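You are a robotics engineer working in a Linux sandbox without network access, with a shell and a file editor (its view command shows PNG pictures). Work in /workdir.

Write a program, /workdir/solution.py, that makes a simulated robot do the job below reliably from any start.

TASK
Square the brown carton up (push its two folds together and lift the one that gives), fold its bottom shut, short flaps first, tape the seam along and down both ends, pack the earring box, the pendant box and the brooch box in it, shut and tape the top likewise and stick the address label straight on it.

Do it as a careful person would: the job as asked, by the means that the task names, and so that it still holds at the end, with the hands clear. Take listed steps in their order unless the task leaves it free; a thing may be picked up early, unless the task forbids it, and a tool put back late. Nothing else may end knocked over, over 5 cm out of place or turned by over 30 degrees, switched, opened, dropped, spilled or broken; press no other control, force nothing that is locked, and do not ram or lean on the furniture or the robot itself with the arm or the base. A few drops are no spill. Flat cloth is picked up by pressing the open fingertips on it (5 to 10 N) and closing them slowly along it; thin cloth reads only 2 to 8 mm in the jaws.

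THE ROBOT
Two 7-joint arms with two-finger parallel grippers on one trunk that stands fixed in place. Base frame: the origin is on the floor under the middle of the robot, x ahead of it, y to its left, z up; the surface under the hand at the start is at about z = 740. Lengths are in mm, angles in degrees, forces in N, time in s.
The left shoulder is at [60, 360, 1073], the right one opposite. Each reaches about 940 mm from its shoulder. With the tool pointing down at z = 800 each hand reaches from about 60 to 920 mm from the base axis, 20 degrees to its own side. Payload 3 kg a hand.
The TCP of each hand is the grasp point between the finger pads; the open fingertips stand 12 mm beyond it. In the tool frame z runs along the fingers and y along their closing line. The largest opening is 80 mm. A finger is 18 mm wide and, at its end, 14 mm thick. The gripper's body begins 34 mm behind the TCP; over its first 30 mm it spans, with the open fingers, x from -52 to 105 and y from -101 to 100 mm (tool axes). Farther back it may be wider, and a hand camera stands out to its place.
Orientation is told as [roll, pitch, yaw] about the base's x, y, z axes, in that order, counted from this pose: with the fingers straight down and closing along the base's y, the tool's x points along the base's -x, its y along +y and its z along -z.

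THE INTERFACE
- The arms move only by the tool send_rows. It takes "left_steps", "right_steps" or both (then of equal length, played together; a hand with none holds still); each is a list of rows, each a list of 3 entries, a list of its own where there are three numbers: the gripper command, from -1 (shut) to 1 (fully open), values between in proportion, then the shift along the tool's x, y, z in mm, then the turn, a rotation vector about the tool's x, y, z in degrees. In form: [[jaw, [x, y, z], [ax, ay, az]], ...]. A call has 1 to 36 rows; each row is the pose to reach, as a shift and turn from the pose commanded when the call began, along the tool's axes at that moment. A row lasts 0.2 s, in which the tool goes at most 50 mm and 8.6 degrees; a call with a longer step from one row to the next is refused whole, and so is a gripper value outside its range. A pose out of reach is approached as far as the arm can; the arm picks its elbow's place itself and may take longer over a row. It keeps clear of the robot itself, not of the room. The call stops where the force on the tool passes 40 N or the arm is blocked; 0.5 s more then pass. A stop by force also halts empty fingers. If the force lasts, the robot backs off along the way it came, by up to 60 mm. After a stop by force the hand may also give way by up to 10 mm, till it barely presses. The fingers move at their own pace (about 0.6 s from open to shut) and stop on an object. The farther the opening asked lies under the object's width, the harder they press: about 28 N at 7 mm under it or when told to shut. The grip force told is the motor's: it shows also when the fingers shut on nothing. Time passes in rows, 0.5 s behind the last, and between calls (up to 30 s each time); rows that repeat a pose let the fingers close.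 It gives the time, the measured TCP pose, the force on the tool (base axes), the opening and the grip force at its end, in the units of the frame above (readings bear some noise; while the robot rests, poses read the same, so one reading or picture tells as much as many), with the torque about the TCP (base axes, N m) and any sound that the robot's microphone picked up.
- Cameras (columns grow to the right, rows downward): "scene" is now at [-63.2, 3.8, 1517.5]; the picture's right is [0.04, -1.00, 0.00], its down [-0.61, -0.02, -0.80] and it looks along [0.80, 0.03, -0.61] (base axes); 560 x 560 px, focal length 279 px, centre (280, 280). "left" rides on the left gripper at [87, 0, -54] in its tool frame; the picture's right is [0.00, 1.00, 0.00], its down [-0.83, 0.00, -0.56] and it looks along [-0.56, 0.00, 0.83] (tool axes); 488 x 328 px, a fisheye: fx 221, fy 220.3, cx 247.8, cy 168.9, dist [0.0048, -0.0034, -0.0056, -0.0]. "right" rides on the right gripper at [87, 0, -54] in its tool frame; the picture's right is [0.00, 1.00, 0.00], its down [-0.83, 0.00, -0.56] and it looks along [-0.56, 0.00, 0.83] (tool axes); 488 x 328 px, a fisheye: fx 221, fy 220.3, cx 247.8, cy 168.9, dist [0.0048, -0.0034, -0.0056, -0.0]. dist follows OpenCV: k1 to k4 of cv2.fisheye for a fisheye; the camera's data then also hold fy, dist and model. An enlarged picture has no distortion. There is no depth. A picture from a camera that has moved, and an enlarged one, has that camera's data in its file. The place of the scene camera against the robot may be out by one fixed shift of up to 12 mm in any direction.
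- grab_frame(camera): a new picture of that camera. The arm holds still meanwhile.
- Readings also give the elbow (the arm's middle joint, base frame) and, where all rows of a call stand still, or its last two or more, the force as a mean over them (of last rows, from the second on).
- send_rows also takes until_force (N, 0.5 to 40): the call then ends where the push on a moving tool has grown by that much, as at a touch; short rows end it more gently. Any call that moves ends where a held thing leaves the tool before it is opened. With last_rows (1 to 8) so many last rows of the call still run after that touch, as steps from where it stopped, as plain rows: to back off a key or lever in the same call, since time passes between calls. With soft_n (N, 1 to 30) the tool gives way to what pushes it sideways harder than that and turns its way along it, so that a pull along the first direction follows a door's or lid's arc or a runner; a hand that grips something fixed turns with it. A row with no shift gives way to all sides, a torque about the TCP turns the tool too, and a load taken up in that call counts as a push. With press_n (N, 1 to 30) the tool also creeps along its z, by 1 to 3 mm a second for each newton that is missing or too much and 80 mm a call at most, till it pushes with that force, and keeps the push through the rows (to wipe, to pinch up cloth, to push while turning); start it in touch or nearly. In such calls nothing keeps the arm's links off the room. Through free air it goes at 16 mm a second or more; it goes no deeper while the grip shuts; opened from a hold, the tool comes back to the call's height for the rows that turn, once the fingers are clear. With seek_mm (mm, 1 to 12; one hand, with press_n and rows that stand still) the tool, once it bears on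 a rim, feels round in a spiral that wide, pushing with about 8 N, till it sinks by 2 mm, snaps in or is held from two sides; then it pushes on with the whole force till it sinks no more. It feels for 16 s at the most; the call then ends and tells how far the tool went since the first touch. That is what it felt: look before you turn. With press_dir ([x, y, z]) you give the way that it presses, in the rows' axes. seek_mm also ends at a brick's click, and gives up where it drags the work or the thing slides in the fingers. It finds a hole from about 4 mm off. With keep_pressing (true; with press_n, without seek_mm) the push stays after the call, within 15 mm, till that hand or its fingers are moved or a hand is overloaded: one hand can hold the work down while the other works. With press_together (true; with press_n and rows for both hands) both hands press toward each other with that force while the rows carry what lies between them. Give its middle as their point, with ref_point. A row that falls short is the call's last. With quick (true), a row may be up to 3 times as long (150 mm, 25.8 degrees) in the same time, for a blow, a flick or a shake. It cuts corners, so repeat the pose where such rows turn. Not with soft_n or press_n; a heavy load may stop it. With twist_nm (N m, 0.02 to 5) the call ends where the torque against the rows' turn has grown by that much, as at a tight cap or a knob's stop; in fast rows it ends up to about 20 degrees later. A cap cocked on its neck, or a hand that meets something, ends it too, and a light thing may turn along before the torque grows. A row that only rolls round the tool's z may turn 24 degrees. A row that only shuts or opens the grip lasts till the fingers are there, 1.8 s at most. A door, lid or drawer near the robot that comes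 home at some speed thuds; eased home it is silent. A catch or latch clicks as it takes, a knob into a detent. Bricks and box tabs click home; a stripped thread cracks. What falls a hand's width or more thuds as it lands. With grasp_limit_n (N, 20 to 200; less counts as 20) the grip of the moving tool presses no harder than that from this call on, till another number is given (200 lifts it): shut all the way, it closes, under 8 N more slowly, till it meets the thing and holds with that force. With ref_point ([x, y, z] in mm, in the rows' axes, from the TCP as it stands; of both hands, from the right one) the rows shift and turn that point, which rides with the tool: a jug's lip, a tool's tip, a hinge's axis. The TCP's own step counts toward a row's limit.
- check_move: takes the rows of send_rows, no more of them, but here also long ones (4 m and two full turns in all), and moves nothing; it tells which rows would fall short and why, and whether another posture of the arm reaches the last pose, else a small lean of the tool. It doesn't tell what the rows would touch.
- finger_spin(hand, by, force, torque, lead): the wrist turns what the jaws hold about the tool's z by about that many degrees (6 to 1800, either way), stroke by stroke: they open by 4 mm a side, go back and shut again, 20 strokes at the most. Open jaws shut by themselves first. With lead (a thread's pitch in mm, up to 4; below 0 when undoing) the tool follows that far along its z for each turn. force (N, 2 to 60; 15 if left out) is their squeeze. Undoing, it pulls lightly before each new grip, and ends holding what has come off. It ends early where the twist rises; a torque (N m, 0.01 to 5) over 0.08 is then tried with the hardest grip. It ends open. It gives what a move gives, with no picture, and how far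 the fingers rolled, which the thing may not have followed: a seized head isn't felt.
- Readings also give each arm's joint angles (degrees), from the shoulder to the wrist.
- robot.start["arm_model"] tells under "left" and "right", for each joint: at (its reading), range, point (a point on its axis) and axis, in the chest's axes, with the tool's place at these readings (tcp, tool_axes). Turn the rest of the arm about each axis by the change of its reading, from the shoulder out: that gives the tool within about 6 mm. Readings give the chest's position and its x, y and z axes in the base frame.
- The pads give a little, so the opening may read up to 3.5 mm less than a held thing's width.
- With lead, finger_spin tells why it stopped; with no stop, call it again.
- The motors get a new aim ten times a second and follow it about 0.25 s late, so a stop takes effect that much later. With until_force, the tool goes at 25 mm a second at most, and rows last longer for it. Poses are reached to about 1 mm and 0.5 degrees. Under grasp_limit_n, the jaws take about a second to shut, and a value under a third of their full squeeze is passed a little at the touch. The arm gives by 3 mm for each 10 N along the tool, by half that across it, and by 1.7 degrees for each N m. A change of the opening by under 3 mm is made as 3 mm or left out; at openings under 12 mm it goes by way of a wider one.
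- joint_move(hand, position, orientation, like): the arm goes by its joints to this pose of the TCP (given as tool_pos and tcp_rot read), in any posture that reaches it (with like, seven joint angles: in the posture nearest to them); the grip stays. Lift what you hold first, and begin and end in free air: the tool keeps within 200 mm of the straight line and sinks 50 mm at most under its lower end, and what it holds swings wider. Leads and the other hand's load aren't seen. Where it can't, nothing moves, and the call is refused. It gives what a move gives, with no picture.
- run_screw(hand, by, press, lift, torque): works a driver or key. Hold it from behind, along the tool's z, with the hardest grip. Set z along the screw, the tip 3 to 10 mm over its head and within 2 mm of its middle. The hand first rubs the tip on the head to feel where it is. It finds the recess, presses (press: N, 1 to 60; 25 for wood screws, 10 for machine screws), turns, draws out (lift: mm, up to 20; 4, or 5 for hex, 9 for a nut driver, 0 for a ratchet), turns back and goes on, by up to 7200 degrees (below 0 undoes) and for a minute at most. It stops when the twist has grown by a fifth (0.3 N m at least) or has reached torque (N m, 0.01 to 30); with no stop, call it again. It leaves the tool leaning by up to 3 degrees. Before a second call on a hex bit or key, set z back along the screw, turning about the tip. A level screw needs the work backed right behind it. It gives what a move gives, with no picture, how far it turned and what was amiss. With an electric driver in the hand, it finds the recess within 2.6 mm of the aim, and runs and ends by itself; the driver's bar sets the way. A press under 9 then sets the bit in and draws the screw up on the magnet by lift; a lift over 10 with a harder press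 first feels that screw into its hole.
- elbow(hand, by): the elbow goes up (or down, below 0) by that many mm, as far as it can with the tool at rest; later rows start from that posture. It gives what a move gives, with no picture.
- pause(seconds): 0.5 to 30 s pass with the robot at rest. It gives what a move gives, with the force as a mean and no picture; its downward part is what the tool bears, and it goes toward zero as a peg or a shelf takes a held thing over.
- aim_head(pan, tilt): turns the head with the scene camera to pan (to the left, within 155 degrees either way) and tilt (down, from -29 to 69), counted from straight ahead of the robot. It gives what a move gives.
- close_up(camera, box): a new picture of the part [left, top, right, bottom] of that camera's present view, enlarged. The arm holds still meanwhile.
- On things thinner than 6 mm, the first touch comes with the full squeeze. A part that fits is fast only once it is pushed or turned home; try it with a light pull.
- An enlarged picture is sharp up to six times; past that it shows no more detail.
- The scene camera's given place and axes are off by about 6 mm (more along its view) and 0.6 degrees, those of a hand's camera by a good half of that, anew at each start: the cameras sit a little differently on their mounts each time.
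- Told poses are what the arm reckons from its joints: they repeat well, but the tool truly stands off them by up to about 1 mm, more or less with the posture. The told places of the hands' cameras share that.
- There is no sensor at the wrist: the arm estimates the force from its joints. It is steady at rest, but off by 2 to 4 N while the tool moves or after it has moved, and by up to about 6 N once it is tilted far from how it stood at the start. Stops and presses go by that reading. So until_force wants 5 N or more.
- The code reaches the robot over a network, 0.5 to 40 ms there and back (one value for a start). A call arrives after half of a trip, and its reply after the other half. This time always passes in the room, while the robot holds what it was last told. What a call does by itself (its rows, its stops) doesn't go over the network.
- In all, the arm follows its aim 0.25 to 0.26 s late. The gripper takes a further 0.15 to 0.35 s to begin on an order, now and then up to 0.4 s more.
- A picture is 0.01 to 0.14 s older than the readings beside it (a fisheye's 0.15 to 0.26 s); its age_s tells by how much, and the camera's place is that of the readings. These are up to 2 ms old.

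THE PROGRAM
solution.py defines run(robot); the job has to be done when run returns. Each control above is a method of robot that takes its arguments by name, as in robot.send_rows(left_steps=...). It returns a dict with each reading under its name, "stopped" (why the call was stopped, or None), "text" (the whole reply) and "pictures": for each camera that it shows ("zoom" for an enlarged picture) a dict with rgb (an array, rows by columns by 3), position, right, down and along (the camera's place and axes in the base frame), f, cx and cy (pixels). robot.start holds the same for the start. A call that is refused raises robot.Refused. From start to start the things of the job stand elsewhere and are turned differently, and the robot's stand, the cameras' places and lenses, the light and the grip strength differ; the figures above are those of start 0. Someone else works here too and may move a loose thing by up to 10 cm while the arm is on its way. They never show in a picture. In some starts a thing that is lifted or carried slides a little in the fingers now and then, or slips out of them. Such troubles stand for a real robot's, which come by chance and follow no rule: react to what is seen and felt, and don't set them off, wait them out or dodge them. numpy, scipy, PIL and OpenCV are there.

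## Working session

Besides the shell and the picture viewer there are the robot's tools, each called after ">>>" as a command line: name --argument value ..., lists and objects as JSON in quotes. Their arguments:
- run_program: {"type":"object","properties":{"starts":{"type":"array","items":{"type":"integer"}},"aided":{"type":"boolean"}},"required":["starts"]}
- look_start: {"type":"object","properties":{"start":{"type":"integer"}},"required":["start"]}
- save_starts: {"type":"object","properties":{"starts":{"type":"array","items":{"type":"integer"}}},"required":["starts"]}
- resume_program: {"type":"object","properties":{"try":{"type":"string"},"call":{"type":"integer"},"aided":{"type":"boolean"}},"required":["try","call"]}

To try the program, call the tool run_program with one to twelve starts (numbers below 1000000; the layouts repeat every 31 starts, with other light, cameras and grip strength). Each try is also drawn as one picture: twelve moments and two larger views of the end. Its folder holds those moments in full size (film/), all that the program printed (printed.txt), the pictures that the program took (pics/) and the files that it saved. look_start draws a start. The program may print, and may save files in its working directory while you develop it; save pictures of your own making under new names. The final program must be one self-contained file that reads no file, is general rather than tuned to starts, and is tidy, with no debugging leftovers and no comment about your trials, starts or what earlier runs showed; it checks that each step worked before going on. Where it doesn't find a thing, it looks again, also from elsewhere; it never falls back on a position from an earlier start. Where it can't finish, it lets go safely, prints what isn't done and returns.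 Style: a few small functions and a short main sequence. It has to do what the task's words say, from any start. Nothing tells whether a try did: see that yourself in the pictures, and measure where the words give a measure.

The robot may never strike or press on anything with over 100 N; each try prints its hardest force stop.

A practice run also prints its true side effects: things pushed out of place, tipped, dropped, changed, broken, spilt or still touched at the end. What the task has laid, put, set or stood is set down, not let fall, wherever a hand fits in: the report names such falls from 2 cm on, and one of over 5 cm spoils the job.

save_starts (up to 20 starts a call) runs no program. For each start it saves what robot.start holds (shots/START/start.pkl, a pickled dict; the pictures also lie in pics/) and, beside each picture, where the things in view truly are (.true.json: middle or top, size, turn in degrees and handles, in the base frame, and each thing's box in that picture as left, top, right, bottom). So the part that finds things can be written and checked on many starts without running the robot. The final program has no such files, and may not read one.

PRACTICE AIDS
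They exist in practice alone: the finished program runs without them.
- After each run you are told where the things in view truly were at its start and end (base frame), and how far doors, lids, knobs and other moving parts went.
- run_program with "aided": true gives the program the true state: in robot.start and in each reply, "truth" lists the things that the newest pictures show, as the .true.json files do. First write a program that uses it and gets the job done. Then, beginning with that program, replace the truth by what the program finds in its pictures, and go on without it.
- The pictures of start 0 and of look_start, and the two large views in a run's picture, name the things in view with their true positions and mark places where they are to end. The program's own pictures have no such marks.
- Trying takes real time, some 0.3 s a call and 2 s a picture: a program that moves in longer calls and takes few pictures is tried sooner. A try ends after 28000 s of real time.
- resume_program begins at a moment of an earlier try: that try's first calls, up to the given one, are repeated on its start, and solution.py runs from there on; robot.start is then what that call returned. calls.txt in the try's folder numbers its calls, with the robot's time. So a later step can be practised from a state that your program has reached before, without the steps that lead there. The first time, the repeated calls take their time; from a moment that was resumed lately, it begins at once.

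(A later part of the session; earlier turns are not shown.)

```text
truly, parts that move: brown carton back bottom flap turns from 90 (shut) to 0 (open) degrees: 0 at the start, 0 to 90.3 on the way, 44.5 at the end; brown carton front bottom flap turns from 90 (shut) to 0 (open) degrees: 0 at the start, 0 to 90.3 on the way, 44.2 at the end; brown carton left bottom flap turns from 90 (shut) to 0 (open) degrees: 0 at the start, 0 to 166.6 on the way, 88.5 at the end; brown carton back wall turns from 90 (shut) to 0 (open) degrees: 178 at the start, 45 to 178 on the way, 92.4 at the end; brown carton left wall turns from 90 (shut) to 0 (open) degrees: 2 at the start, 2 to 135 on the way, 87.6 at the end; brown carton back top flap turns from 90 (shut) to 0 (open) degrees: 0 at the start, -0.3 to 0.9 on the way, 0.8 at the end; brown carton front top flap turns from 90 (shut) to 0 (open) degrees: 0 at the start, 0 to 1.9 on the way, 0.9 at the end; brown carton left top flap turns from 90 (shut) to 0 (open) degrees: 0 at the start, 0 to 0.1 on the way, 0 at the end
Stopped because the tape gun is not to be seen. Not done: tape the bottom, pack the boxes, fold the top shut, tape the top, stick the label on

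start 112: the program ran to its end; ended at 987 s after 398 calls; force stops 0; side effects: none; picture: runs/072_start112/film.png
truly, at the start (base frame, mm): brown carton middle [667.0, -108.0, 742.0], turned -96.0 degrees; earring box middle [712.0, 117.0, 755.0], turned -134.0 degrees; brown carton inside top [623.0, -103.0, 818.0], turned -96.0 degrees; pendant box middle [626.0, 237.0, 754.0], turned -95.0 degrees; brooch box middle [585.0, 345.0, 756.0], turned -108.0 degrees; address label middle [801.0, 240.0, 815.0], turned -79.0 degrees; brown carton back wall middle [651.0, -257.0, 751.0], turned to 178.0 degrees (shut 90.0, open 0.0); brown carton back bottom flap middle [562.0, -247.0, 751.0], turned to 0.0 degrees (shut 90.0, open 0.0); brown carton back top flap middle [739.0, -266.0, 751.0], turned to 0.0 degrees (shut 90.0, open 0.0); brown carton front bottom flap middle [579.0, -98.0, 742.0], turned to 0.0 degrees (shut 90.0, open 0.0); brown carton left wall middle [671.0, -73.0, 748.0], turned to 2.0 degrees (shut 90.0, open 0.0); brown carton left bottom flap middle [587.0, -63.0, 748.0], turned to 0.0 degrees (shut 90.0, open 0.0); brown carton front top flap middle [756.0, -118.0, 742.0], turned to 0.0 degrees (shut 90.0, open 0.0); brown carton left top flap middle [756.0, -82.0, 748.0], turned to 0.0 degrees (shut 90.0, open 0.0); red tape gun middle [760.0, -494.0, 769.0], turned 13.0 degrees; carton leaflet middle [988.0, -165.0, 873.0], turned -85.0 degrees
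truly, at the end (base frame, mm): brown carton middle [632.0, -203.0, 792.0], turned 176.0 degrees; brooch box middle [637.0, -117.0, 817.0], turned -94.0 degrees; address label middle [634.0, -92.0, 845.0], turned -95.0 degrees; brown carton front top flap middle [635.0, -165.0, 843.0], turned to 90.2 degrees (shut 90.0, open 0.0); red tape gun middle [774.0, -491.0, 769.0], turned 12.0 degrees; brown carton right top flap middle [562.0, -120.0, 839.0], turned to 89.9 degrees (shut 90.0, open 0.0)
truly, parts that move: brown carton back wall turns from 90 (shut) to 0 (open) degrees: 178 at the start, 45 to 178 on the way, 91.8 at the end; brown carton back bottom flap turns from 90 (shut) to 0 (open) degrees: 0 at the start, 0 to 90.3 on the way, 90 at the end; brown carton back top flap turns from 90 (shut) to 0 (open) degrees: 0 at the start, -96.4 to 90.3 on the way, 90.2 at the end; brown carton front bottom flap turns from 90 (shut) to 0 (open) degrees: 0 at the start, 0 to 90.3 on the way, 90 at the end; brown carton left wall turns from 90 (shut) to 0 (open) degrees: 2 at the start, 2 to 135 on the way, 88.2 at the end; brown carton left bottom flap turns from 90 (shut) to 0 (open) degrees: 0 at the start, 0 to 166.2 on the way, 89.7 at the end; brown carton front top flap turns from 90 (shut) to 0 (open) degrees: 0 at the start, -95.2 to 90.3 on the way, 90.2 at the end; brown carton left top flap turns from 90 (shut) to 0 (open) degrees: 0 at the start, 0 to 166.4 on the way, 89.9 at the end
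The carton is packed, taped and labelled.

start 113: the program ran to its end; ended at 984 s after 417 calls; force stops 0; side effects: none; picture: runs/072_start113/film.png
truly, at the start (base frame, mm): brown carton middle [650.0, -164.0, 742.0], turned -91.0 degrees; earring box middle [621.0, 175.0, 755.0], turned 40.0 degrees; brown carton inside top [605.0, -164.0, 818.0], turned -91.0 degrees; pendant box middle [736.0, 119.0, 754.0], turned -112.0 degrees; brooch box middle [718.0, 1.0, 756.0], turned -144.0 degrees; address label middle [841.0, 148.0, 815.0], turned -83.0 degrees; brown carton back bottom flap middle [559.0, -313.0, 751.0], turned to 0.0 degrees (shut 90.0, open 0.0); brown carton front bottom flap middle [561.0, -163.0, 742.0], turned to 0.0 degrees (shut 90.0, open 0.0); brown carton left bottom flap middle [565.0, -128.0, 748.0], turned to 0.0 degrees (shut 90.0, open 0.0); label feeder middle [867.0, 151.0, 777.0], turned -83.0 degrees; brown carton back wall middle [648.0, -314.0, 751.0], turned to 178.0 degrees (shut 90.0, open 0.0); brown carton left wall middle [650.0, -129.0, 748.0], turned to 2.0 degrees (shut 90.0, open 0.0); brown carton left top flap middle [735.0, -130.0, 748.0], turned to 0.0 degrees (shut 90.0, open 0.0); brown carton back top flap middle [737.0, -315.0, 751.0], turned to 0.0 degrees (shut 90.0, open 0.0); brown carton front top flap middle [739.0, -165.0, 742.0], turned to 0.0 degrees (shut 90.0, open 0.0)
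truly, at the end (base frame, mm): brown carton middle [640.0, -256.0, 792.0], turned 176.0 degrees; brooch box middle [642.0, -168.0, 817.0], turned -94.0 degrees; address label middle [648.0, -146.0, 845.0], turned -93.0 degrees; brown carton front top flap middle [642.0, -218.0, 843.0], turned to 90.2 degrees (shut 90.0, open 0.0); brown carton right top flap middle [569.0, -174.0, 839.0], turned to 89.9 degrees (shut 90.0, open 0.0); brown carton right wall middle [531.0, -173.0, 792.0], turned to 88.2 degrees (shut 90.0, open 0.0); red tape gun middle [763.0, -601.0, 769.0], turned 5.0 degrees; brown carton back top flap middle [642.0, -141.0, 843.0], turned to 90.2 degrees (shut 90.0, open 0.0); brown carton front bottom flap middle [642.0, -218.0, 742.0], turned to 90.0 degrees (shut 90.0, open 0.0); brown carton left top flap middle [716.0, -185.0, 839.0], turned to 89.9 degrees (shut 90.0, open 0.0)
truly, parts that move: brown carton back bottom flap turns from 90 (shut) to 0 (open) degrees: 0 at the start, 0 to 90.3 on the way, 90 at the end; brown carton front bottom flap turns from 90 (shut) to 0 (open) degrees: 0 at the start, 0 to 90.3 on the way, 90 at the end; brown carton left bottom flap turns from 90 (shut) to 0 (open) degrees: 0 at the start, 0 to 163.2 on the way, 89.7 at the end; brown carton back wall turns from 90 (shut) to 0 (open) degrees: 178 at the start, 45 to 178 on the way, 91.8 at the end; brown carton left wall turns from 90 (shut) to 0 (open) degrees: 2 at the start, 2 to 135 on the way, 88.2 at the end; brown carton left top flap turns from 90 (shut) to 0 (open) degrees: 0 at the start, 0 to 167.5 on the way, 89.9 at the end; brown carton back top flap turns from 90 (shut) to 0 (open) degrees: 0 at the start, -96.7 to 90.3 on the way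, 90.2 at the end; brown carton front top flap turns from 90 (shut) to 0 (open) degrees: 0 at the start, -96.1 to 90.3 on the way, 90.2 at the end
The carton is packed, taped and labelled.

start 115: the program ran to its end; ended at 1021 s after 420 calls; force stops 0; side effects: none; picture: runs/072_start115/film.png
truly, at the start (base frame, mm): brown carton middle [715.0, -270.0, 742.0], turned -90.0 degrees; earring box middle [738.0, 62.0, 755.0], turned -22.0 degrees; brown carton inside top [670.0, -270.0, 818.0], turned -90.0 degrees; pendant box middle [629.0, -19.0, 754.0], turned -85.0 degrees; brooch box middle [609.0, -111.0, 756.0], turned -82.0 degrees; address label middle [840.0, -15.0, 815.0], turned -90.0 degrees; brown carton front bottom flap middle [626.0, -270.0, 742.0], turned to 0.0 degrees (shut 90.0, open 0.0); brown carton left bottom flap middle [630.0, -235.0, 748.0], turned to 0.0 degrees (shut 90.0, open 0.0); brown carton back bottom flap middle [626.0, -420.0, 751.0], turned to 0.0 degrees (shut 90.0, open 0.0); brown carton right bottom flap middle [630.0, -455.0, 744.0], turned to -0.0 degrees (shut 90.0, open 0.0); brown carton left wall middle [715.0, -235.0, 748.0], turned to 2.0 degrees (shut 90.0, open 0.0); brown carton back wall middle [715.0, -420.0, 751.0], turned to 178.0 degrees (shut 90.0, open 0.0)
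truly, at the end (base frame, mm): brown carton middle [636.0, -242.0, 792.0], turned 176.0 degrees; brown carton inside top [642.0, -166.0, 748.0], turned 176.0 degrees; brooch box middle [640.0, -155.0, 817.0], turned -95.0 degrees; address label middle [642.0, -132.0, 845.0], turned -94.0 degrees; brown carton front top flap middle [639.0, -204.0, 843.0], turned to 90.2 degrees (shut 90.0, open 0.0); brown carton right top flap middle [566.0, -159.0, 839.0], turned to 89.9 degrees (shut 90.0, open 0.0); brown carton right wall middle [528.0, -157.0, 792.0], turned to 88.0 degrees (shut 90.0, open 0.0); red tape gun middle [760.0, -669.0, 769.0], turned 10.0 degrees; brown carton left top flap middle [713.0, -172.0, 839.0], turned to 89.9 degrees (shut 90.0, open 0.0); brown carton front bottom flap middle [639.0, -204.0, 742.0], turned to 90.0 degrees (shut 90.0, open 0.0); brown carton back top flap middle [640.0, -127.0, 843.0], turned to 90.2 degrees (shut 90.0, open 0.0)
truly, parts that move: brown carton front bottom flap turns from 90 (shut) to 0 (open) degrees: 0 at the start, 0 to 90.3 on the way, 90 at the end; brown carton left bottom flap turns from 90 (shut) to 0 (open) degrees: 0 at the start, 0 to 164.9 on the way, 89.7 at the end; brown carton back bottom flap turns from 90 (shut) to 0 (open) degrees: 0 at the start, 0 to 90.3 on the way, 90 at the end; brown carton right bottom flap turns from 90 (shut) to 0 (open) degrees: -0 at the start, -0 to 166.2 on the way, 89.8 at the end; brown carton left wall turns from 90 (shut) to 0 (open) degrees: 2 at the start, 2 to 135 on the way, 88 at the end; brown carton back wall turns from 90 (shut) to 0 (open) degrees: 178 at the start, 45 to 178 on the way, 92 at the end; brown carton back top flap turns from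 90 (shut) to 0 (open) degrees: 0 at the start, -95.7 to 90.3 on the way, 90.2 at the end; brown carton front top flap turns from 90 (shut) to 0 (open) degrees: 0 at the start, -95.9 to 90.3 on the way, 90.2 at the end
The carton is packed, taped and labelled.

start 117: the program ran to its end; ended at 1053 s after 442 calls; force stops 2, the hardest at 40 N; side effects: none; picture: runs/072_start117/film.png
truly, at the start (base frame, mm): brown carton middle [705.0, -98.0, 742.0], turned -88.0 degrees; earring box middle [574.0, 87.0, 755.0], turned -161.0 degrees; brown carton inside top [661.0, -99.0, 818.0], turned -88.0 degrees; pendant box middle [704.0, 83.0, 754.0], turned 175.0 degrees; brooch box middle [719.0, 265.0, 756.0], turned 83.0 degrees; address label middle [840.0, 135.0, 815.0], turned -90.0 degrees; brown carton back bottom flap middle [621.0, -250.0, 751.0], turned to 0.0 degrees (shut 90.0, open 0.0); brown carton back wall middle [710.0, -247.0, 751.0], turned to 178.0 degrees (shut 90.0, open 0.0); brown carton front bottom flap middle [616.0, -100.0, 742.0], turned to 0.0 degrees (shut 90.0, open 0.0); brown carton left bottom flap middle [619.0, -65.0, 748.0], turned to 0.0 degrees (shut 90.0, open 0.0); brown carton back top flap middle [798.0, -245.0, 751.0], turned to 0.0 degrees (shut 90.0, open 0.0); brown carton left wall middle [704.0, -63.0, 748.0], turned to 2.0 degrees (shut 90.0, open 0.0); brown carton front top flap middle [794.0, -95.0, 742.0], turned to 0.0 degrees (shut 90.0, open 0.0); brown carton left top flap middle [789.0, -60.0, 748.0], turned to 0.0 degrees (shut 90.0, open 0.0); red tape gun middle [749.0, -521.0, 769.0], turned 10.0 degrees
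truly, at the end (base frame, mm): brown carton middle [634.0, -220.0, 792.0], turned 176.0 degrees; brooch box middle [635.0, -135.0, 817.0], turned -93.0 degrees; address label middle [644.0, -112.0, 845.0], turned -93.0 degrees; red tape gun middle [748.0, -529.0, 769.0], turned 18.0 degrees; brown carton front top flap middle [636.0, -182.0, 843.0], turned to 90.3 degrees (shut 90.0, open 0.0); brown carton right top flap middle [563.0, -138.0, 839.0], turned to 90.1 degrees (shut 90.0, open 0.0); brown carton right wall middle [525.0, -136.0, 792.0], turned to 88.2 degrees (shut 90.0, open 0.0)
truly, parts that move: brown carton back bottom flap turns from 90 (shut) to 0 (open) degrees: 0 at the start, 0 to 90.3 on the way, 90 at the end; brown carton back wall turns from 90 (shut) to 0 (open) degrees: 178 at the start, 45 to 178 on the way, 91.8 at the end; brown carton front bottom flap turns from 90 (shut) to 0 (open) degrees: 0 at the start, 0 to 90.3 on the way, 90 at the end; brown carton left bottom flap turns from 90 (shut) to 0 (open) degrees: 0 at the start, 0 to 165.2 on the way, 89.7 at the end; brown carton back top flap turns from 90 (shut) to 0 (open) degrees: 0 at the start, -98 to 90.3 on the way, 90.3 at the end; brown carton left wall turns from 90 (shut) to 0 (open) degrees: 2 at the start, 2 to 135 on the way, 88.2 at the end; brown carton front top flap turns from 90 (shut) to 0 (open) degrees: 0 at the start, -95.4 to 90.3 on the way, 90.3 at the end; brown carton left top flap turns from 90 (shut) to 0 (open) degrees: 0 at the start, 0 to 163 on the way, 90 at the end
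The carton is packed, taped and labelled.

start 118: the program ran to its end; ended at 1022 s after 464 calls; force stops 1, the hardest at 40 N; side effects: none; picture: runs/072_start118/film.png
truly, at the start (base frame, mm): brown carton middle [698.0, -102.0, 742.0], turned -77.0 degrees; earring box middle [682.0, 225.0, 755.0], turned -7.0 degrees; brown carton inside top [654.0, -111.0, 818.0], turned -77.0 degrees; pendant box middle [688.0, 338.0, 754.0], turned -88.0 degrees; brooch box middle [841.0, 82.0, 756.0], turned 75.0 degrees; address label middle [828.0, 275.0, 815.0], turned -69.0 degrees; brown carton left bottom flap middle [607.0, -86.0, 748.0], turned to 0.0 degrees (shut 90.0, open 0.0); brown carton front bottom flap middle [611.0, -121.0, 742.0], turned to 0.0 degrees (shut 90.0, open 0.0); brown carton back bottom flap middle [643.0, -267.0, 751.0], turned to 0.0 degrees (shut 90.0, open 0.0); brown carton left wall middle [690.0, -67.0, 748.0], turned to 2.0 degrees (shut 90.0, open 0.0); label feeder middle [853.0, 285.0, 777.0], turned -69.0 degrees; brown carton back wall middle [730.0, -248.0, 751.0], turned to 178.0 degrees (shut 90.0, open 0.0); brown carton left top flap middle [773.0, -49.0, 748.0], turned to 0.0 degrees (shut 90.0, open 0.0); brown carton front top flap middle [784.0, -82.0, 742.0], turned to 0.0 degrees (shut 90.0, open 0.0); brown carton back top flap middle [817.0, -229.0, 751.0], turned to 0.0 degrees (shut 90.0, open 0.0)
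truly, at the end (base frame, mm): brown carton middle [671.0, -216.0, 792.0], turned 167.0 degrees; brooch box middle [689.0, -132.0, 817.0], turned 77.0 degrees; address label middle [686.0, -105.0, 845.0], turned -103.0 degrees; red tape gun middle [780.0, -520.0, 769.0], turned 6.0 degrees; brown carton front top flap middle [679.0, -179.0, 843.0], turned to 90.2 degrees (shut 90.0, open 0.0); brown carton right top flap middle [614.0, -123.0, 839.0], turned to 89.9 degrees (shut 90.0, open 0.0)
truly, parts that move: brown carton left bottom flap turns from 90 (shut) to 0 (open) degrees: 0 at the start, 0 to 166.8 on the way, 89.7 at the end; brown carton front bottom flap turns from 90 (shut) to 0 (open) degrees: 0 at the start, 0 to 90.3 on the way, 90 at the end; brown carton back bottom flap turns from 90 (shut) to 0 (open) degrees: 0 at the start, 0 to 90.3 on the way, 90 at the end; brown carton left wall turns from 90 (shut) to 0 (open) degrees: 2 at the start, 2 to 135 on the way, 88.1 at the end; brown carton back wall turns from 90 (shut) to 0 (open) degrees: 178 at the start, 45 to 178 on the way, 91.9 at the end; brown carton left top flap turns from 90 (shut) to 0 (open) degrees: 0 at the start, 0 to 165.6 on the way, 89.9 at the end; brown carton front top flap turns from 90 (shut) to 0 (open) degrees: 0 at the start, -95.3 to 90.3 on the way, 90.2 at the end; brown carton back top flap turns from 90 (shut) to 0 (open) degrees: 0 at the start, -96.7 to 90.3 on the way, 90.2 at the end
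The carton is packed, taped and labelled.
```

```bash
cd /workdir && python3 brief.py runs/072_start106 runs/072_start110 runs/072_start116 | cut -c1-260
```

```text
##### runs/072_start106
#0 look_round 20:20:49
 calibrated True 0.91 
 table Table(front=534, left=361) [624. -152.1 740. ]
#30 bring_near
 plan [2, 0, 3] carr ear l3/45 [584 311 0]; carr bro l0/0 [654 311 0];
 plan [0, 0, 3] carr bro l0/0 [654 311 0];
 plan [0, 0, 0]
#114 open_up
 plan [0, 0, 0]
#124 square_up #144 stand
 plan [0, 0, 0]
 see #154 s standing [647 -151 -90 -3 -2 1 1] 0.85,0.85,0.85 err [2.5 -0.2 0.3]
#154 shut_short_flaps
 see #162 s standing [645 -151 -90 1 88 -1 89] 0.82,0.81,0.80 err [0.7 -0.2 -0. ]
#162 turn_seam_ahead
 see #170 s standing [633 -151 -5 -2 88 2 88] 0.74,0.75,0.72 err [-2.5 0.6 -0.6]
#170 shut_long_flaps
 see #177 s standing [633 -150 -5 44 88 43 88] 0.85,0.85,0.85 err [-1.1 1.1 -0.4]
#177 tape
 see #189 s standing [633 -150 -5 45 88 43 88] 0.86,0.86,0.86 err [-1.3 1.2 -0.4]
#192 tape_seam:6 lF[-3 2 5]w29 rF[-2 0 -2]w0g34 Bb=87 Bt=1 Fb=87 Lw=88 bro:641,-75,866/175/90 ear:584,309,755/90/0 pen:567,192,754/3/0 bro:654,311,756/180/0 add:840,135,815/-90/0 STOP stopped in row 32 (right hand): the held thing left the tool; the commanded 
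TROUBLE a move was stopped: stopped in row 32 (right hand): the held thing left the tool; the commanded pose is now the measured one lF[-3 2 5]w29 rF[-2 0 -2]w0g34 Bb=87 Bt=1 Fb=87 Lw=88 bro:641,-75,866/175/90 ear:584,309,755/90/0 pen:567,192,754/3/0 bro:654,3
 see #201 s standing [632 -150 -5 53 89 52 89] 0.86,0.86,0.86 err [-2.2 1.1 -0.4]
 see #204 red tape gun NONE None
 see #207 red tape gun NONE None
 see #210 red tape gun NONE None
 see #213 red tape gun NONE None
TROUBLE the tape gun is not to be seen lF[-1 0 1]w78 rF[1 -2 -2]w52 Bb=52 Fb=52 Lb=88 Lw=88 Rb=88 bro:641,-75,866/175/90 ear:584,309,755/90/0 pen:567,192,754/3/0 bro:654,311,756/180/0 add:840,135,815/-90/0
end 20:29:24 20:29:24
Stopped because the tape gun is not to be seen. Not done: tape the bottom, pack the boxes, fold the top shut, tape the top, stick the label on

##### runs/072_start110
#0 look_round 20:21:11
 calibrated True 0.91 
 see #25 red tape gun NONE None
 see #31 r red tape gun [793 -511 8] err [16.3 1.3 -0.3]
 see #34 red tape gun NONE None
 see #37 r red tape gun [777 -513 13] err [0. -1.2 5.5]
 see #40 r red tape gun [795 -513 8] err [17.8 -0.7 -0.4]
 see #43 r red tape gun [795 -511 8] err [17.9 1.5 0.3]
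 table Table(front=535, left=361) [625. -139.6 740. ]
#45 bring_near
 plan [3, 0, 3] carr ear l0/0 [685 311 0]; carr bro l0/0 [755 311 0];
 plan [0, 0, 3] carr bro l0/0 [755 311 0];
 plan [0, 0, 0]
#128 open_up
 plan [0, 0, 0]
#138 square_up #158 stand
 plan [0, 0, 0]
 see #168 s standing [649 -140 -92 -3 -2 0 1] 0.84,0.84,0.78 err [2.6 -1.4 -0.2]
#168 shut_short_flaps
 see #176 s standing [648 -140 -92 1 89 -1 89] 0.79,0.79,0.79 err [1.3 -1.6 -0.3]
#176 turn_seam_ahead
 see #184 s standing [633 -139 -5 -2 89 3 90] 0.58,0.77,0.75 err [-1.9 -0.5 -0.2]
#184 shut_long_flaps
 see #191 s standing [635 -139 -5 44 89 44 89] 0.88,0.87,0.87 err [-2.7 -0.2 -0.5]
#191 tape
 see #194 r red tape gun [774 -543 -4] err [-2.6 -30.8 -11.8]
 see #197 r red tape gun [788 -514 7] err [10.6 -2.4 -0.5]
 see #200 r red tape gun [793 -511 8] err [15.8 1.3 0.1]
#201 take:2 lF[0 1 -1]w80 rF[1 -2 1]w46 Bb=44 Lb=88 Lw=87 bro:644,-62,866/175/90 ear:684,311,755/1/0 pen:607,253,754/-72/0 bro:754,311,756/-180/0 add:812,129,815/-77/0 red:777,-512,769/8/0 STOP stopped in row 9 (right hand): the force on the tool passed its li
TROUBLE a move was stopped: stopped in row 9 (right hand): the force on the tool passed its limit at 40 N (the readings are from after the stop); the commanded pose is now the measured one lF[0 1 -1]w80 rF[1 -2 1]w46 Bb=44 Lb=88 Lw=87 bro:644,-62,866/175/90 ea
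 see #209 s standing [635 -139 -5 44 89 44 89] 0.87,0.86,0.86 err [-2.7 -0.1 -0.5]
 see #212 r red tape gun [777 -541 -3] err [0.3 -29.6 -11. ]
 see #215 r red tape gun [787 -513 7] err [10. -2.1 -0.6]
 see #218 r red tape gun [794 -510 8] err [17.4 0.8 -0.4]
#220 take:3 lF[-1 -1 -2]w80 rF[0 -3 -1]w44 Bb=44 Lb=88 Lw=87 bro:644,-62,866/175/90 ear:684,311,755/1/0 pen:607,253,754/-72/0 bro:754,311,756/-180/0 add:812,129,815/-77/0 red:778,-511,769/8/0 STOP stopped in row 3 (right hand): the force on the tool changed by
TROUBLE a move was stopped: stopped in row 3 (right hand): the force on the tool changed by as much as was asked; the commanded pose now lies on the row's line, as far along as the tool got lF[-1 -1 -2]w80 rF[0 -3 -1]w44 Bb=44 Lb=88 Lw=87 bro:644,-62,866/175/9
 see #228 s standing [635 -139 -5 44 89 44 89] 0.87,0.87,0.87 err [-2.7 -0.2 -0.4]
 see #231 red tape gun NONE None
 see #237 red tape gun NONE None
 see #240 r red tape gun [778 -513 12] err [0.1 -3.9 5.2]
 see #243 r red tape gun [796 -510 7] err [17.9 -1. -0.2]
 see #246 r red tape gun [794 -509 7] err [16.4 -0.4 0.2]
#247 take:2 lF[0 0 -1]w80 rF[-1 -2 1]w45 Bb=44 Lb=88 Lw=87 bro:644,-62,866/175/90 ear:684,311,755/1/0 pen:607,253,754/-72/0 bro:754,311,756/-180/0 add:812,129,815/-77/0 red:778,-509,769/7/0 STOP stopped in row 9 (right hand): the force on the tool passed its l
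TROUBLE a move was stopped: stopped in row 9 (right hand): the force on the tool passed its limit at 40 N (the readings are from after the stop); the commanded pose is now the measured one lF[0 0 -1]w80 rF[-1 -2 1]w45 Bb=44 Lb=88 Lw=87 bro:644,-62,866/175/90 e
 see #256 s standing [635 -139 -5 44 89 44 89] 0.87,0.87,0.87 err [-2.7 -0.2 -0.4]
 see #259 red tape gun NONE None
 see #265 r red tape gun [792 -509 7] err [14. 0.4 0.1]
 see #268 r red tape gun [795 -509 8] err [16.8 0.2 0.6]
#270 take:3 lF[-1 0 -1]w80 rF[-1 0 1]w45 Bb=44 Lb=88 Lw=87 bro:644,-62,866/175/90 ear:684,311,755/1/0 pen:607,253,754/-72/0 bro:754,311,756/-180/0 add:812,129,815/-77/0 red:779,-509,769/7/0 STOP stopped in row 3 (right hand): the force on the tool changed by a
TROUBLE a move was stopped: stopped in row 3 (right hand): the force on the tool changed by as much as was asked; the commanded pose now lies on the row's line, as far along as the tool got lF[-1 0 -1]w80 rF[-1 0 1]w45 Bb=44 Lb=88 Lw=87 bro:644,-62,866/175/90 
 see #279 s standing [635 -139 -5 44 89 44 89] 0.87,0.86,0.86 err [-2.7 -0.1 -0.5]
 see #282 red tape gun NONE None
 see #288 red tape gun NONE None
 see #291 r red tape gun [779 -510 12] err [0.1 -2.9 5.7]
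 see #294 red tape gun NONE None
 see #297 red tape gun NONE None
TROUBLE the tape gun is not to be seen lF[-1 0 -3]w80 rF[-1 1 1]w52 Bb=44 Fb=44 Lb=88 Lw=87 bro:644,-62,866/175/90 ear:684,311,755/1/0 pen:607,253,754/-72/0 bro:754,311,756/-180/0 add:812,129,815/-77/0 red:779,-507,769/6/0
end 20:30:10 20:30:10
Stopped because the tape gun is not to be seen. Not done: tape the bottom, pack the boxes, fold the top shut, tape the top, stick the label on

##### runs/072_start116
#0 look_round 20:21:33
 calibrated True 0.89 
 table Table(front=586, left=312) [676. -135.2 740. ]
#30 bring_near
 plan [6, 2, 5] pull ear r2/10 [698 30 63]; pull bro l1/35 [861 -43 0]; carr ear l0/0 [636 262 0]; carr pen l2/0 [716 262 0]; carr bro r0/45 [636 182 0];
 plan [3, 2, 5] pull bro l1/35 [861 -43 0]; carr ear l0/0 [636 262 0]; carr pen l2/0 [716 262 0]; carr bro r0/45 [636 182 0];
 plan [3, 2, 2] carr ear l0/0 [636 262 0]; carr pen l2/0 [716 262 0]; carr bro r0/45 [636 182 0];
#138 put_down:3 lF[-1 -2 -1]w51g8 rF[1 -1 -1]w80 Lw=2 bro:705,-203,742/-77/0 ear:637,263,757/0/0 pen:696,188,754/-93/0 bro:860,-43,756/-2/0 add:838,142,815/-83/0 STOP stopped in row 5 (left hand): the force on the tool changed by as much as was asked; the comm
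 plan [0, 2, 2] carr pen l2/0 [716 262 0]; carr bro r0/45 [636 182 0];
 plan [0, 0, 2] carr bro r0/45 [636 182 0];
#167 put_down:2 lF[1 -1 -1]w80 rF[2 -3 0]w43g0 Lw=2 bro:705,-203,742/-77/0 ear:637,262,755/0/0 pen:715,261,754/-90/0 bro:840,-49,756/14/0 add:838,142,815/-83/0 STOP stopped in row 6 (right hand): the held thing left the tool; the commanded pose is now the meas
TROUBLE a move was stopped: stopped in row 6 (right hand): the held thing left the tool; the commanded pose is now the measured one lF[1 -1 -1]w80 rF[2 -3 0]w43g0 Lw=2 bro:705,-203,742/-77/0 ear:637,262,755/0/0 pen:715,261,754/-90/0 bro:840,-49,756/14/0 add:83
 plan [0, 0, 6] pull bro l1/35 [806 10 13]; carr bro l0/45 [816 262 270];
 plan [0, 0, 3] carr bro l0/45 [816 262 270];
 plan [0, 0, 0]
#217 open_up
 plan [0, 0, 0]
#227 square_up #247 stand
 plan [0, 0, 0]
 see #257 s standing [700 -135 -89 -3 -2 -1 1] 0.85,0.87,0.83 err [3.1 -3.6 -0.4]
#257 shut_short_flaps
 see #265 s standing [698 -134 -90 2 90 -2 87] 0.82,0.82,0.81 err [1.4 -1.7 -0.6]
#265 turn_seam_ahead
 see #273 s standing [685 -135 -13 3 87 -2 90] 0.65,0.65,0.77 err [-1.3 0.8 -0.3]
#273 shut_long_flaps
 see #280 s standing [686 -134 -14 44 88 44 90] 0.85,0.85,0.86 err [0.1 -0.1 0.1]
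#280 tape
 see #306 s standing [687 -134 -14 44 88 44 90] 0.85,0.85,0.85 err [0.2 -0.1 0.1]
#316 tape_seam:13 HEARD snap, rip, rip
#322 tape_seam:20 HEARD snap
#328 put_down:3 lF[0 -1 -1]w80 rF[-1 -2 -1]w22g29 Lw=88 bro:705,-59,866/167/90 ear:637,262,755/0/0 pen:715,261,754/-90/0 bro:815,258,756/-90/0 add:838,142,815/-83/0 red:874,-588,769/-1/0 STOP stopped in row 5 (right hand): the force on the tool changed by as m
 tape 0
TROUBLE the tape does not run along the seam and down the end lF[-2 0 1]w80 rF[1 1 0]w80 bro:705,-59,866/167/90 ear:637,262,755/0/0 pen:715,261,754/-90/0 bro:815,258,756/-90/0 add:838,142,815/-83/0
 see #342 s standing [686 -132 -13 42 85 51 88] 0.60,0.60,0.53 err [-1.3 1.4 -0.4]
 see #354 s standing [687 -133 -13 42 85 52 88] 0.61,0.60,0.53 err [-0.7 1.2 -0.4]
#371 tape_seam:21 HEARD snap
 tape 62
 see #382 s standing [688 -133 -13] 0.71,0.71,0.67 err [-1.1 0.5 0.1]
#382 turn_upright
 plan [0, 0, 0]
 see #399 s standing [685 -132 -14 2 -6 3 5] 0.63,0.73,0.72 err [-2.1 -0.1 -0.4]
#399 open_wide
 see #405 s standing [688 -132 -14 -48 -3 -47 3] 0.75,0.84,0.87 err [2.4 0.1 -0.4]
#405 earring
 plan [0, 0, 0]
 see #415 s standing [646 -20 -92 -48 -2 -48 1] 0.78,0.87,0.86 err [1.3 -2.5 0.1]
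 see #416 pendant box NONE 0.55,0.50,0.61,0.55,0.59,0.55 None
 see #420 l pendant box [654 261 -2] 0.62,0.76,0.47,0.47,0.48,0.46 err [-60.8 0.1 -1.7]
 plan [0, 0, 0]
 see #432 s standing [646 -20 -92 -48 -3 -48 -1] 0.80,0.84,0.85 err [1.3 -2.6 0.1]
 see #439 s standing [645 -20 -92 -48 -3 -48 5] 0.76,0.85,0.85 err [1.1 -2.4 0.1]
#439 pendant
 plan [0, 0]
 see #451 s standing [646 -20 -92 -48 2 -47 4] 0.78,0.84,0.85 err [1.4 -2.5 0.1]
 see #458 s standing [645 -20 -92 -48 -2 -47 5] 0.79,0.86,0.85 err [1.2 -2.5 0.1]
#458 brooch
 plan [0]
 see #468 s standing [645 -20 -92 -48 -3 -47 4] 0.80,0.84,0.84 err [1.2 -2.3 0.1]
 see #476 s standing [645 -20 -92 -48 -2 -47 5] 0.77,0.85,0.86 err [1.2 -2.5 0.1]
#476 shut_short_flaps
 see #484 s standing [646 -17 -92 -48 87 -47 86] 0.99,0.99,0.98 err [0.6 -1.9 -0.2]
#484 turn_seam_ahead
#488 swivel:15 lF[0 -1 1]w3g29 rF[1 0 0]w80 Bt=-47 Lt=86 Lw=88 Rt=88 bro:724,-89,792/-121/89 ear:650,-46,759/149/0 pen:649,-46,788/-121/0 bro:650,-46,818/149/0 add:838,142,815/-83/0 STOP left hand out of reach, approached as far as the arm can: row 8 (row 8: j
TROUBLE a move was stopped: left hand out of reach, approached as far as the arm can: row 8 (row 8: joint 3, 6 at its end (1 is at the shoulder); short by 7.0 mm and 4.0 degrees) lF[0 -1 1]w3g29 rF[1 0 0]w80 Bt=-47 Lt=86 Lw=88 Rt=88 bro:724,-89,792/-121/89 ear
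 see #497 s standing [659 -51 -121 -47 90 -47 86] 0.22,0.25,0.25,0.87,0.86,0.86 err [0.8 -1.5 -0.4]
#498 swivel:8 lF[2 -2 2]w43 rF[0 -1 -2]w80 Bt=-46 Ft=-46 Lt=86 Lw=88 Rt=88 bro:724,-89,792/-121/90 ear:650,-46,759/149/0 pen:649,-46,788/-121/0 bro:650,-46,818/149/0 add:838,142,815/-83/0 STOP left hand out of reach, approached as far as the arm can: row 23 (r
TROUBLE a move was stopped: left hand out of reach, approached as far as the arm can: row 23 (row 23: joint 1, 6 at its end (1 is at the shoulder); short by 6.0 mm and 2.0 degrees) lF[2 -2 2]w43 rF[0 -1 -2]w80 Bt=-46 Ft=-46 Lt=86 Lw=88 Rt=88 bro:724,-89,792/-1
#504 park:3 lF[1 -2 0]w66 rF[1 -1 0]w80 Bt=-46 Lt=86 Lw=88 Rt=88 bro:724,-89,792/-121/90 ear:650,-46,759/149/0 pen:649,-46,788/-121/0 bro:650,-46,818/149/0 add:838,142,815/-83/0 STOP left hand out of reach, approached as far as the arm can: row 12 (row 12: joi
TROUBLE a move was stopped: left hand out of reach, approached as far as the arm can: row 12 (row 12: joint 6, 7 at its end (1 is at the shoulder); short by 21.0 mm and 6.0 degrees) lF[1 -2 0]w66 rF[1 -1 0]w80 Bt=-46 Lt=86 Lw=88 Rt=88 bro:724,-89,792/-121/90 e
#507 let_go:6 lF[1 0 2]w78 rF[1 -3 0]w80 Bt=-46 Lt=86 Lw=88 Rt=88 bro:724,-89,792/-121/90 ear:650,-46,759/149/0 pen:649,-46,788/-121/0 bro:650,-46,818/149/0 add:838,142,815/-83/0 STOP left hand out of reach, approached as far as the arm can: row 2 (row 2: join
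#510 park:3 lF[1 0 2]w78 rF[2 -2 1]w80 Bt=-46 Lt=86 Lw=88 Rt=88 bro:724,-89,792/-121/90 ear:650,-46,759/149/0 pen:649,-46,788/-121/0 bro:650,-46,818/149/0 add:838,142,815/-83/0 STOP left hand out of reach, approached as far as the arm can: row 2 (row 2: joint 
end 20:42:05 20:42:05
Stopped because a move was stopped: left hand out of reach, approached as far as the arm can: row 12 (row 12: joint 6, 7 at its end (1 is at the shoulder); short by 21.0 mm and 6.0 degrees). Not done: fold the top shut, tape the top, stick the label on
```

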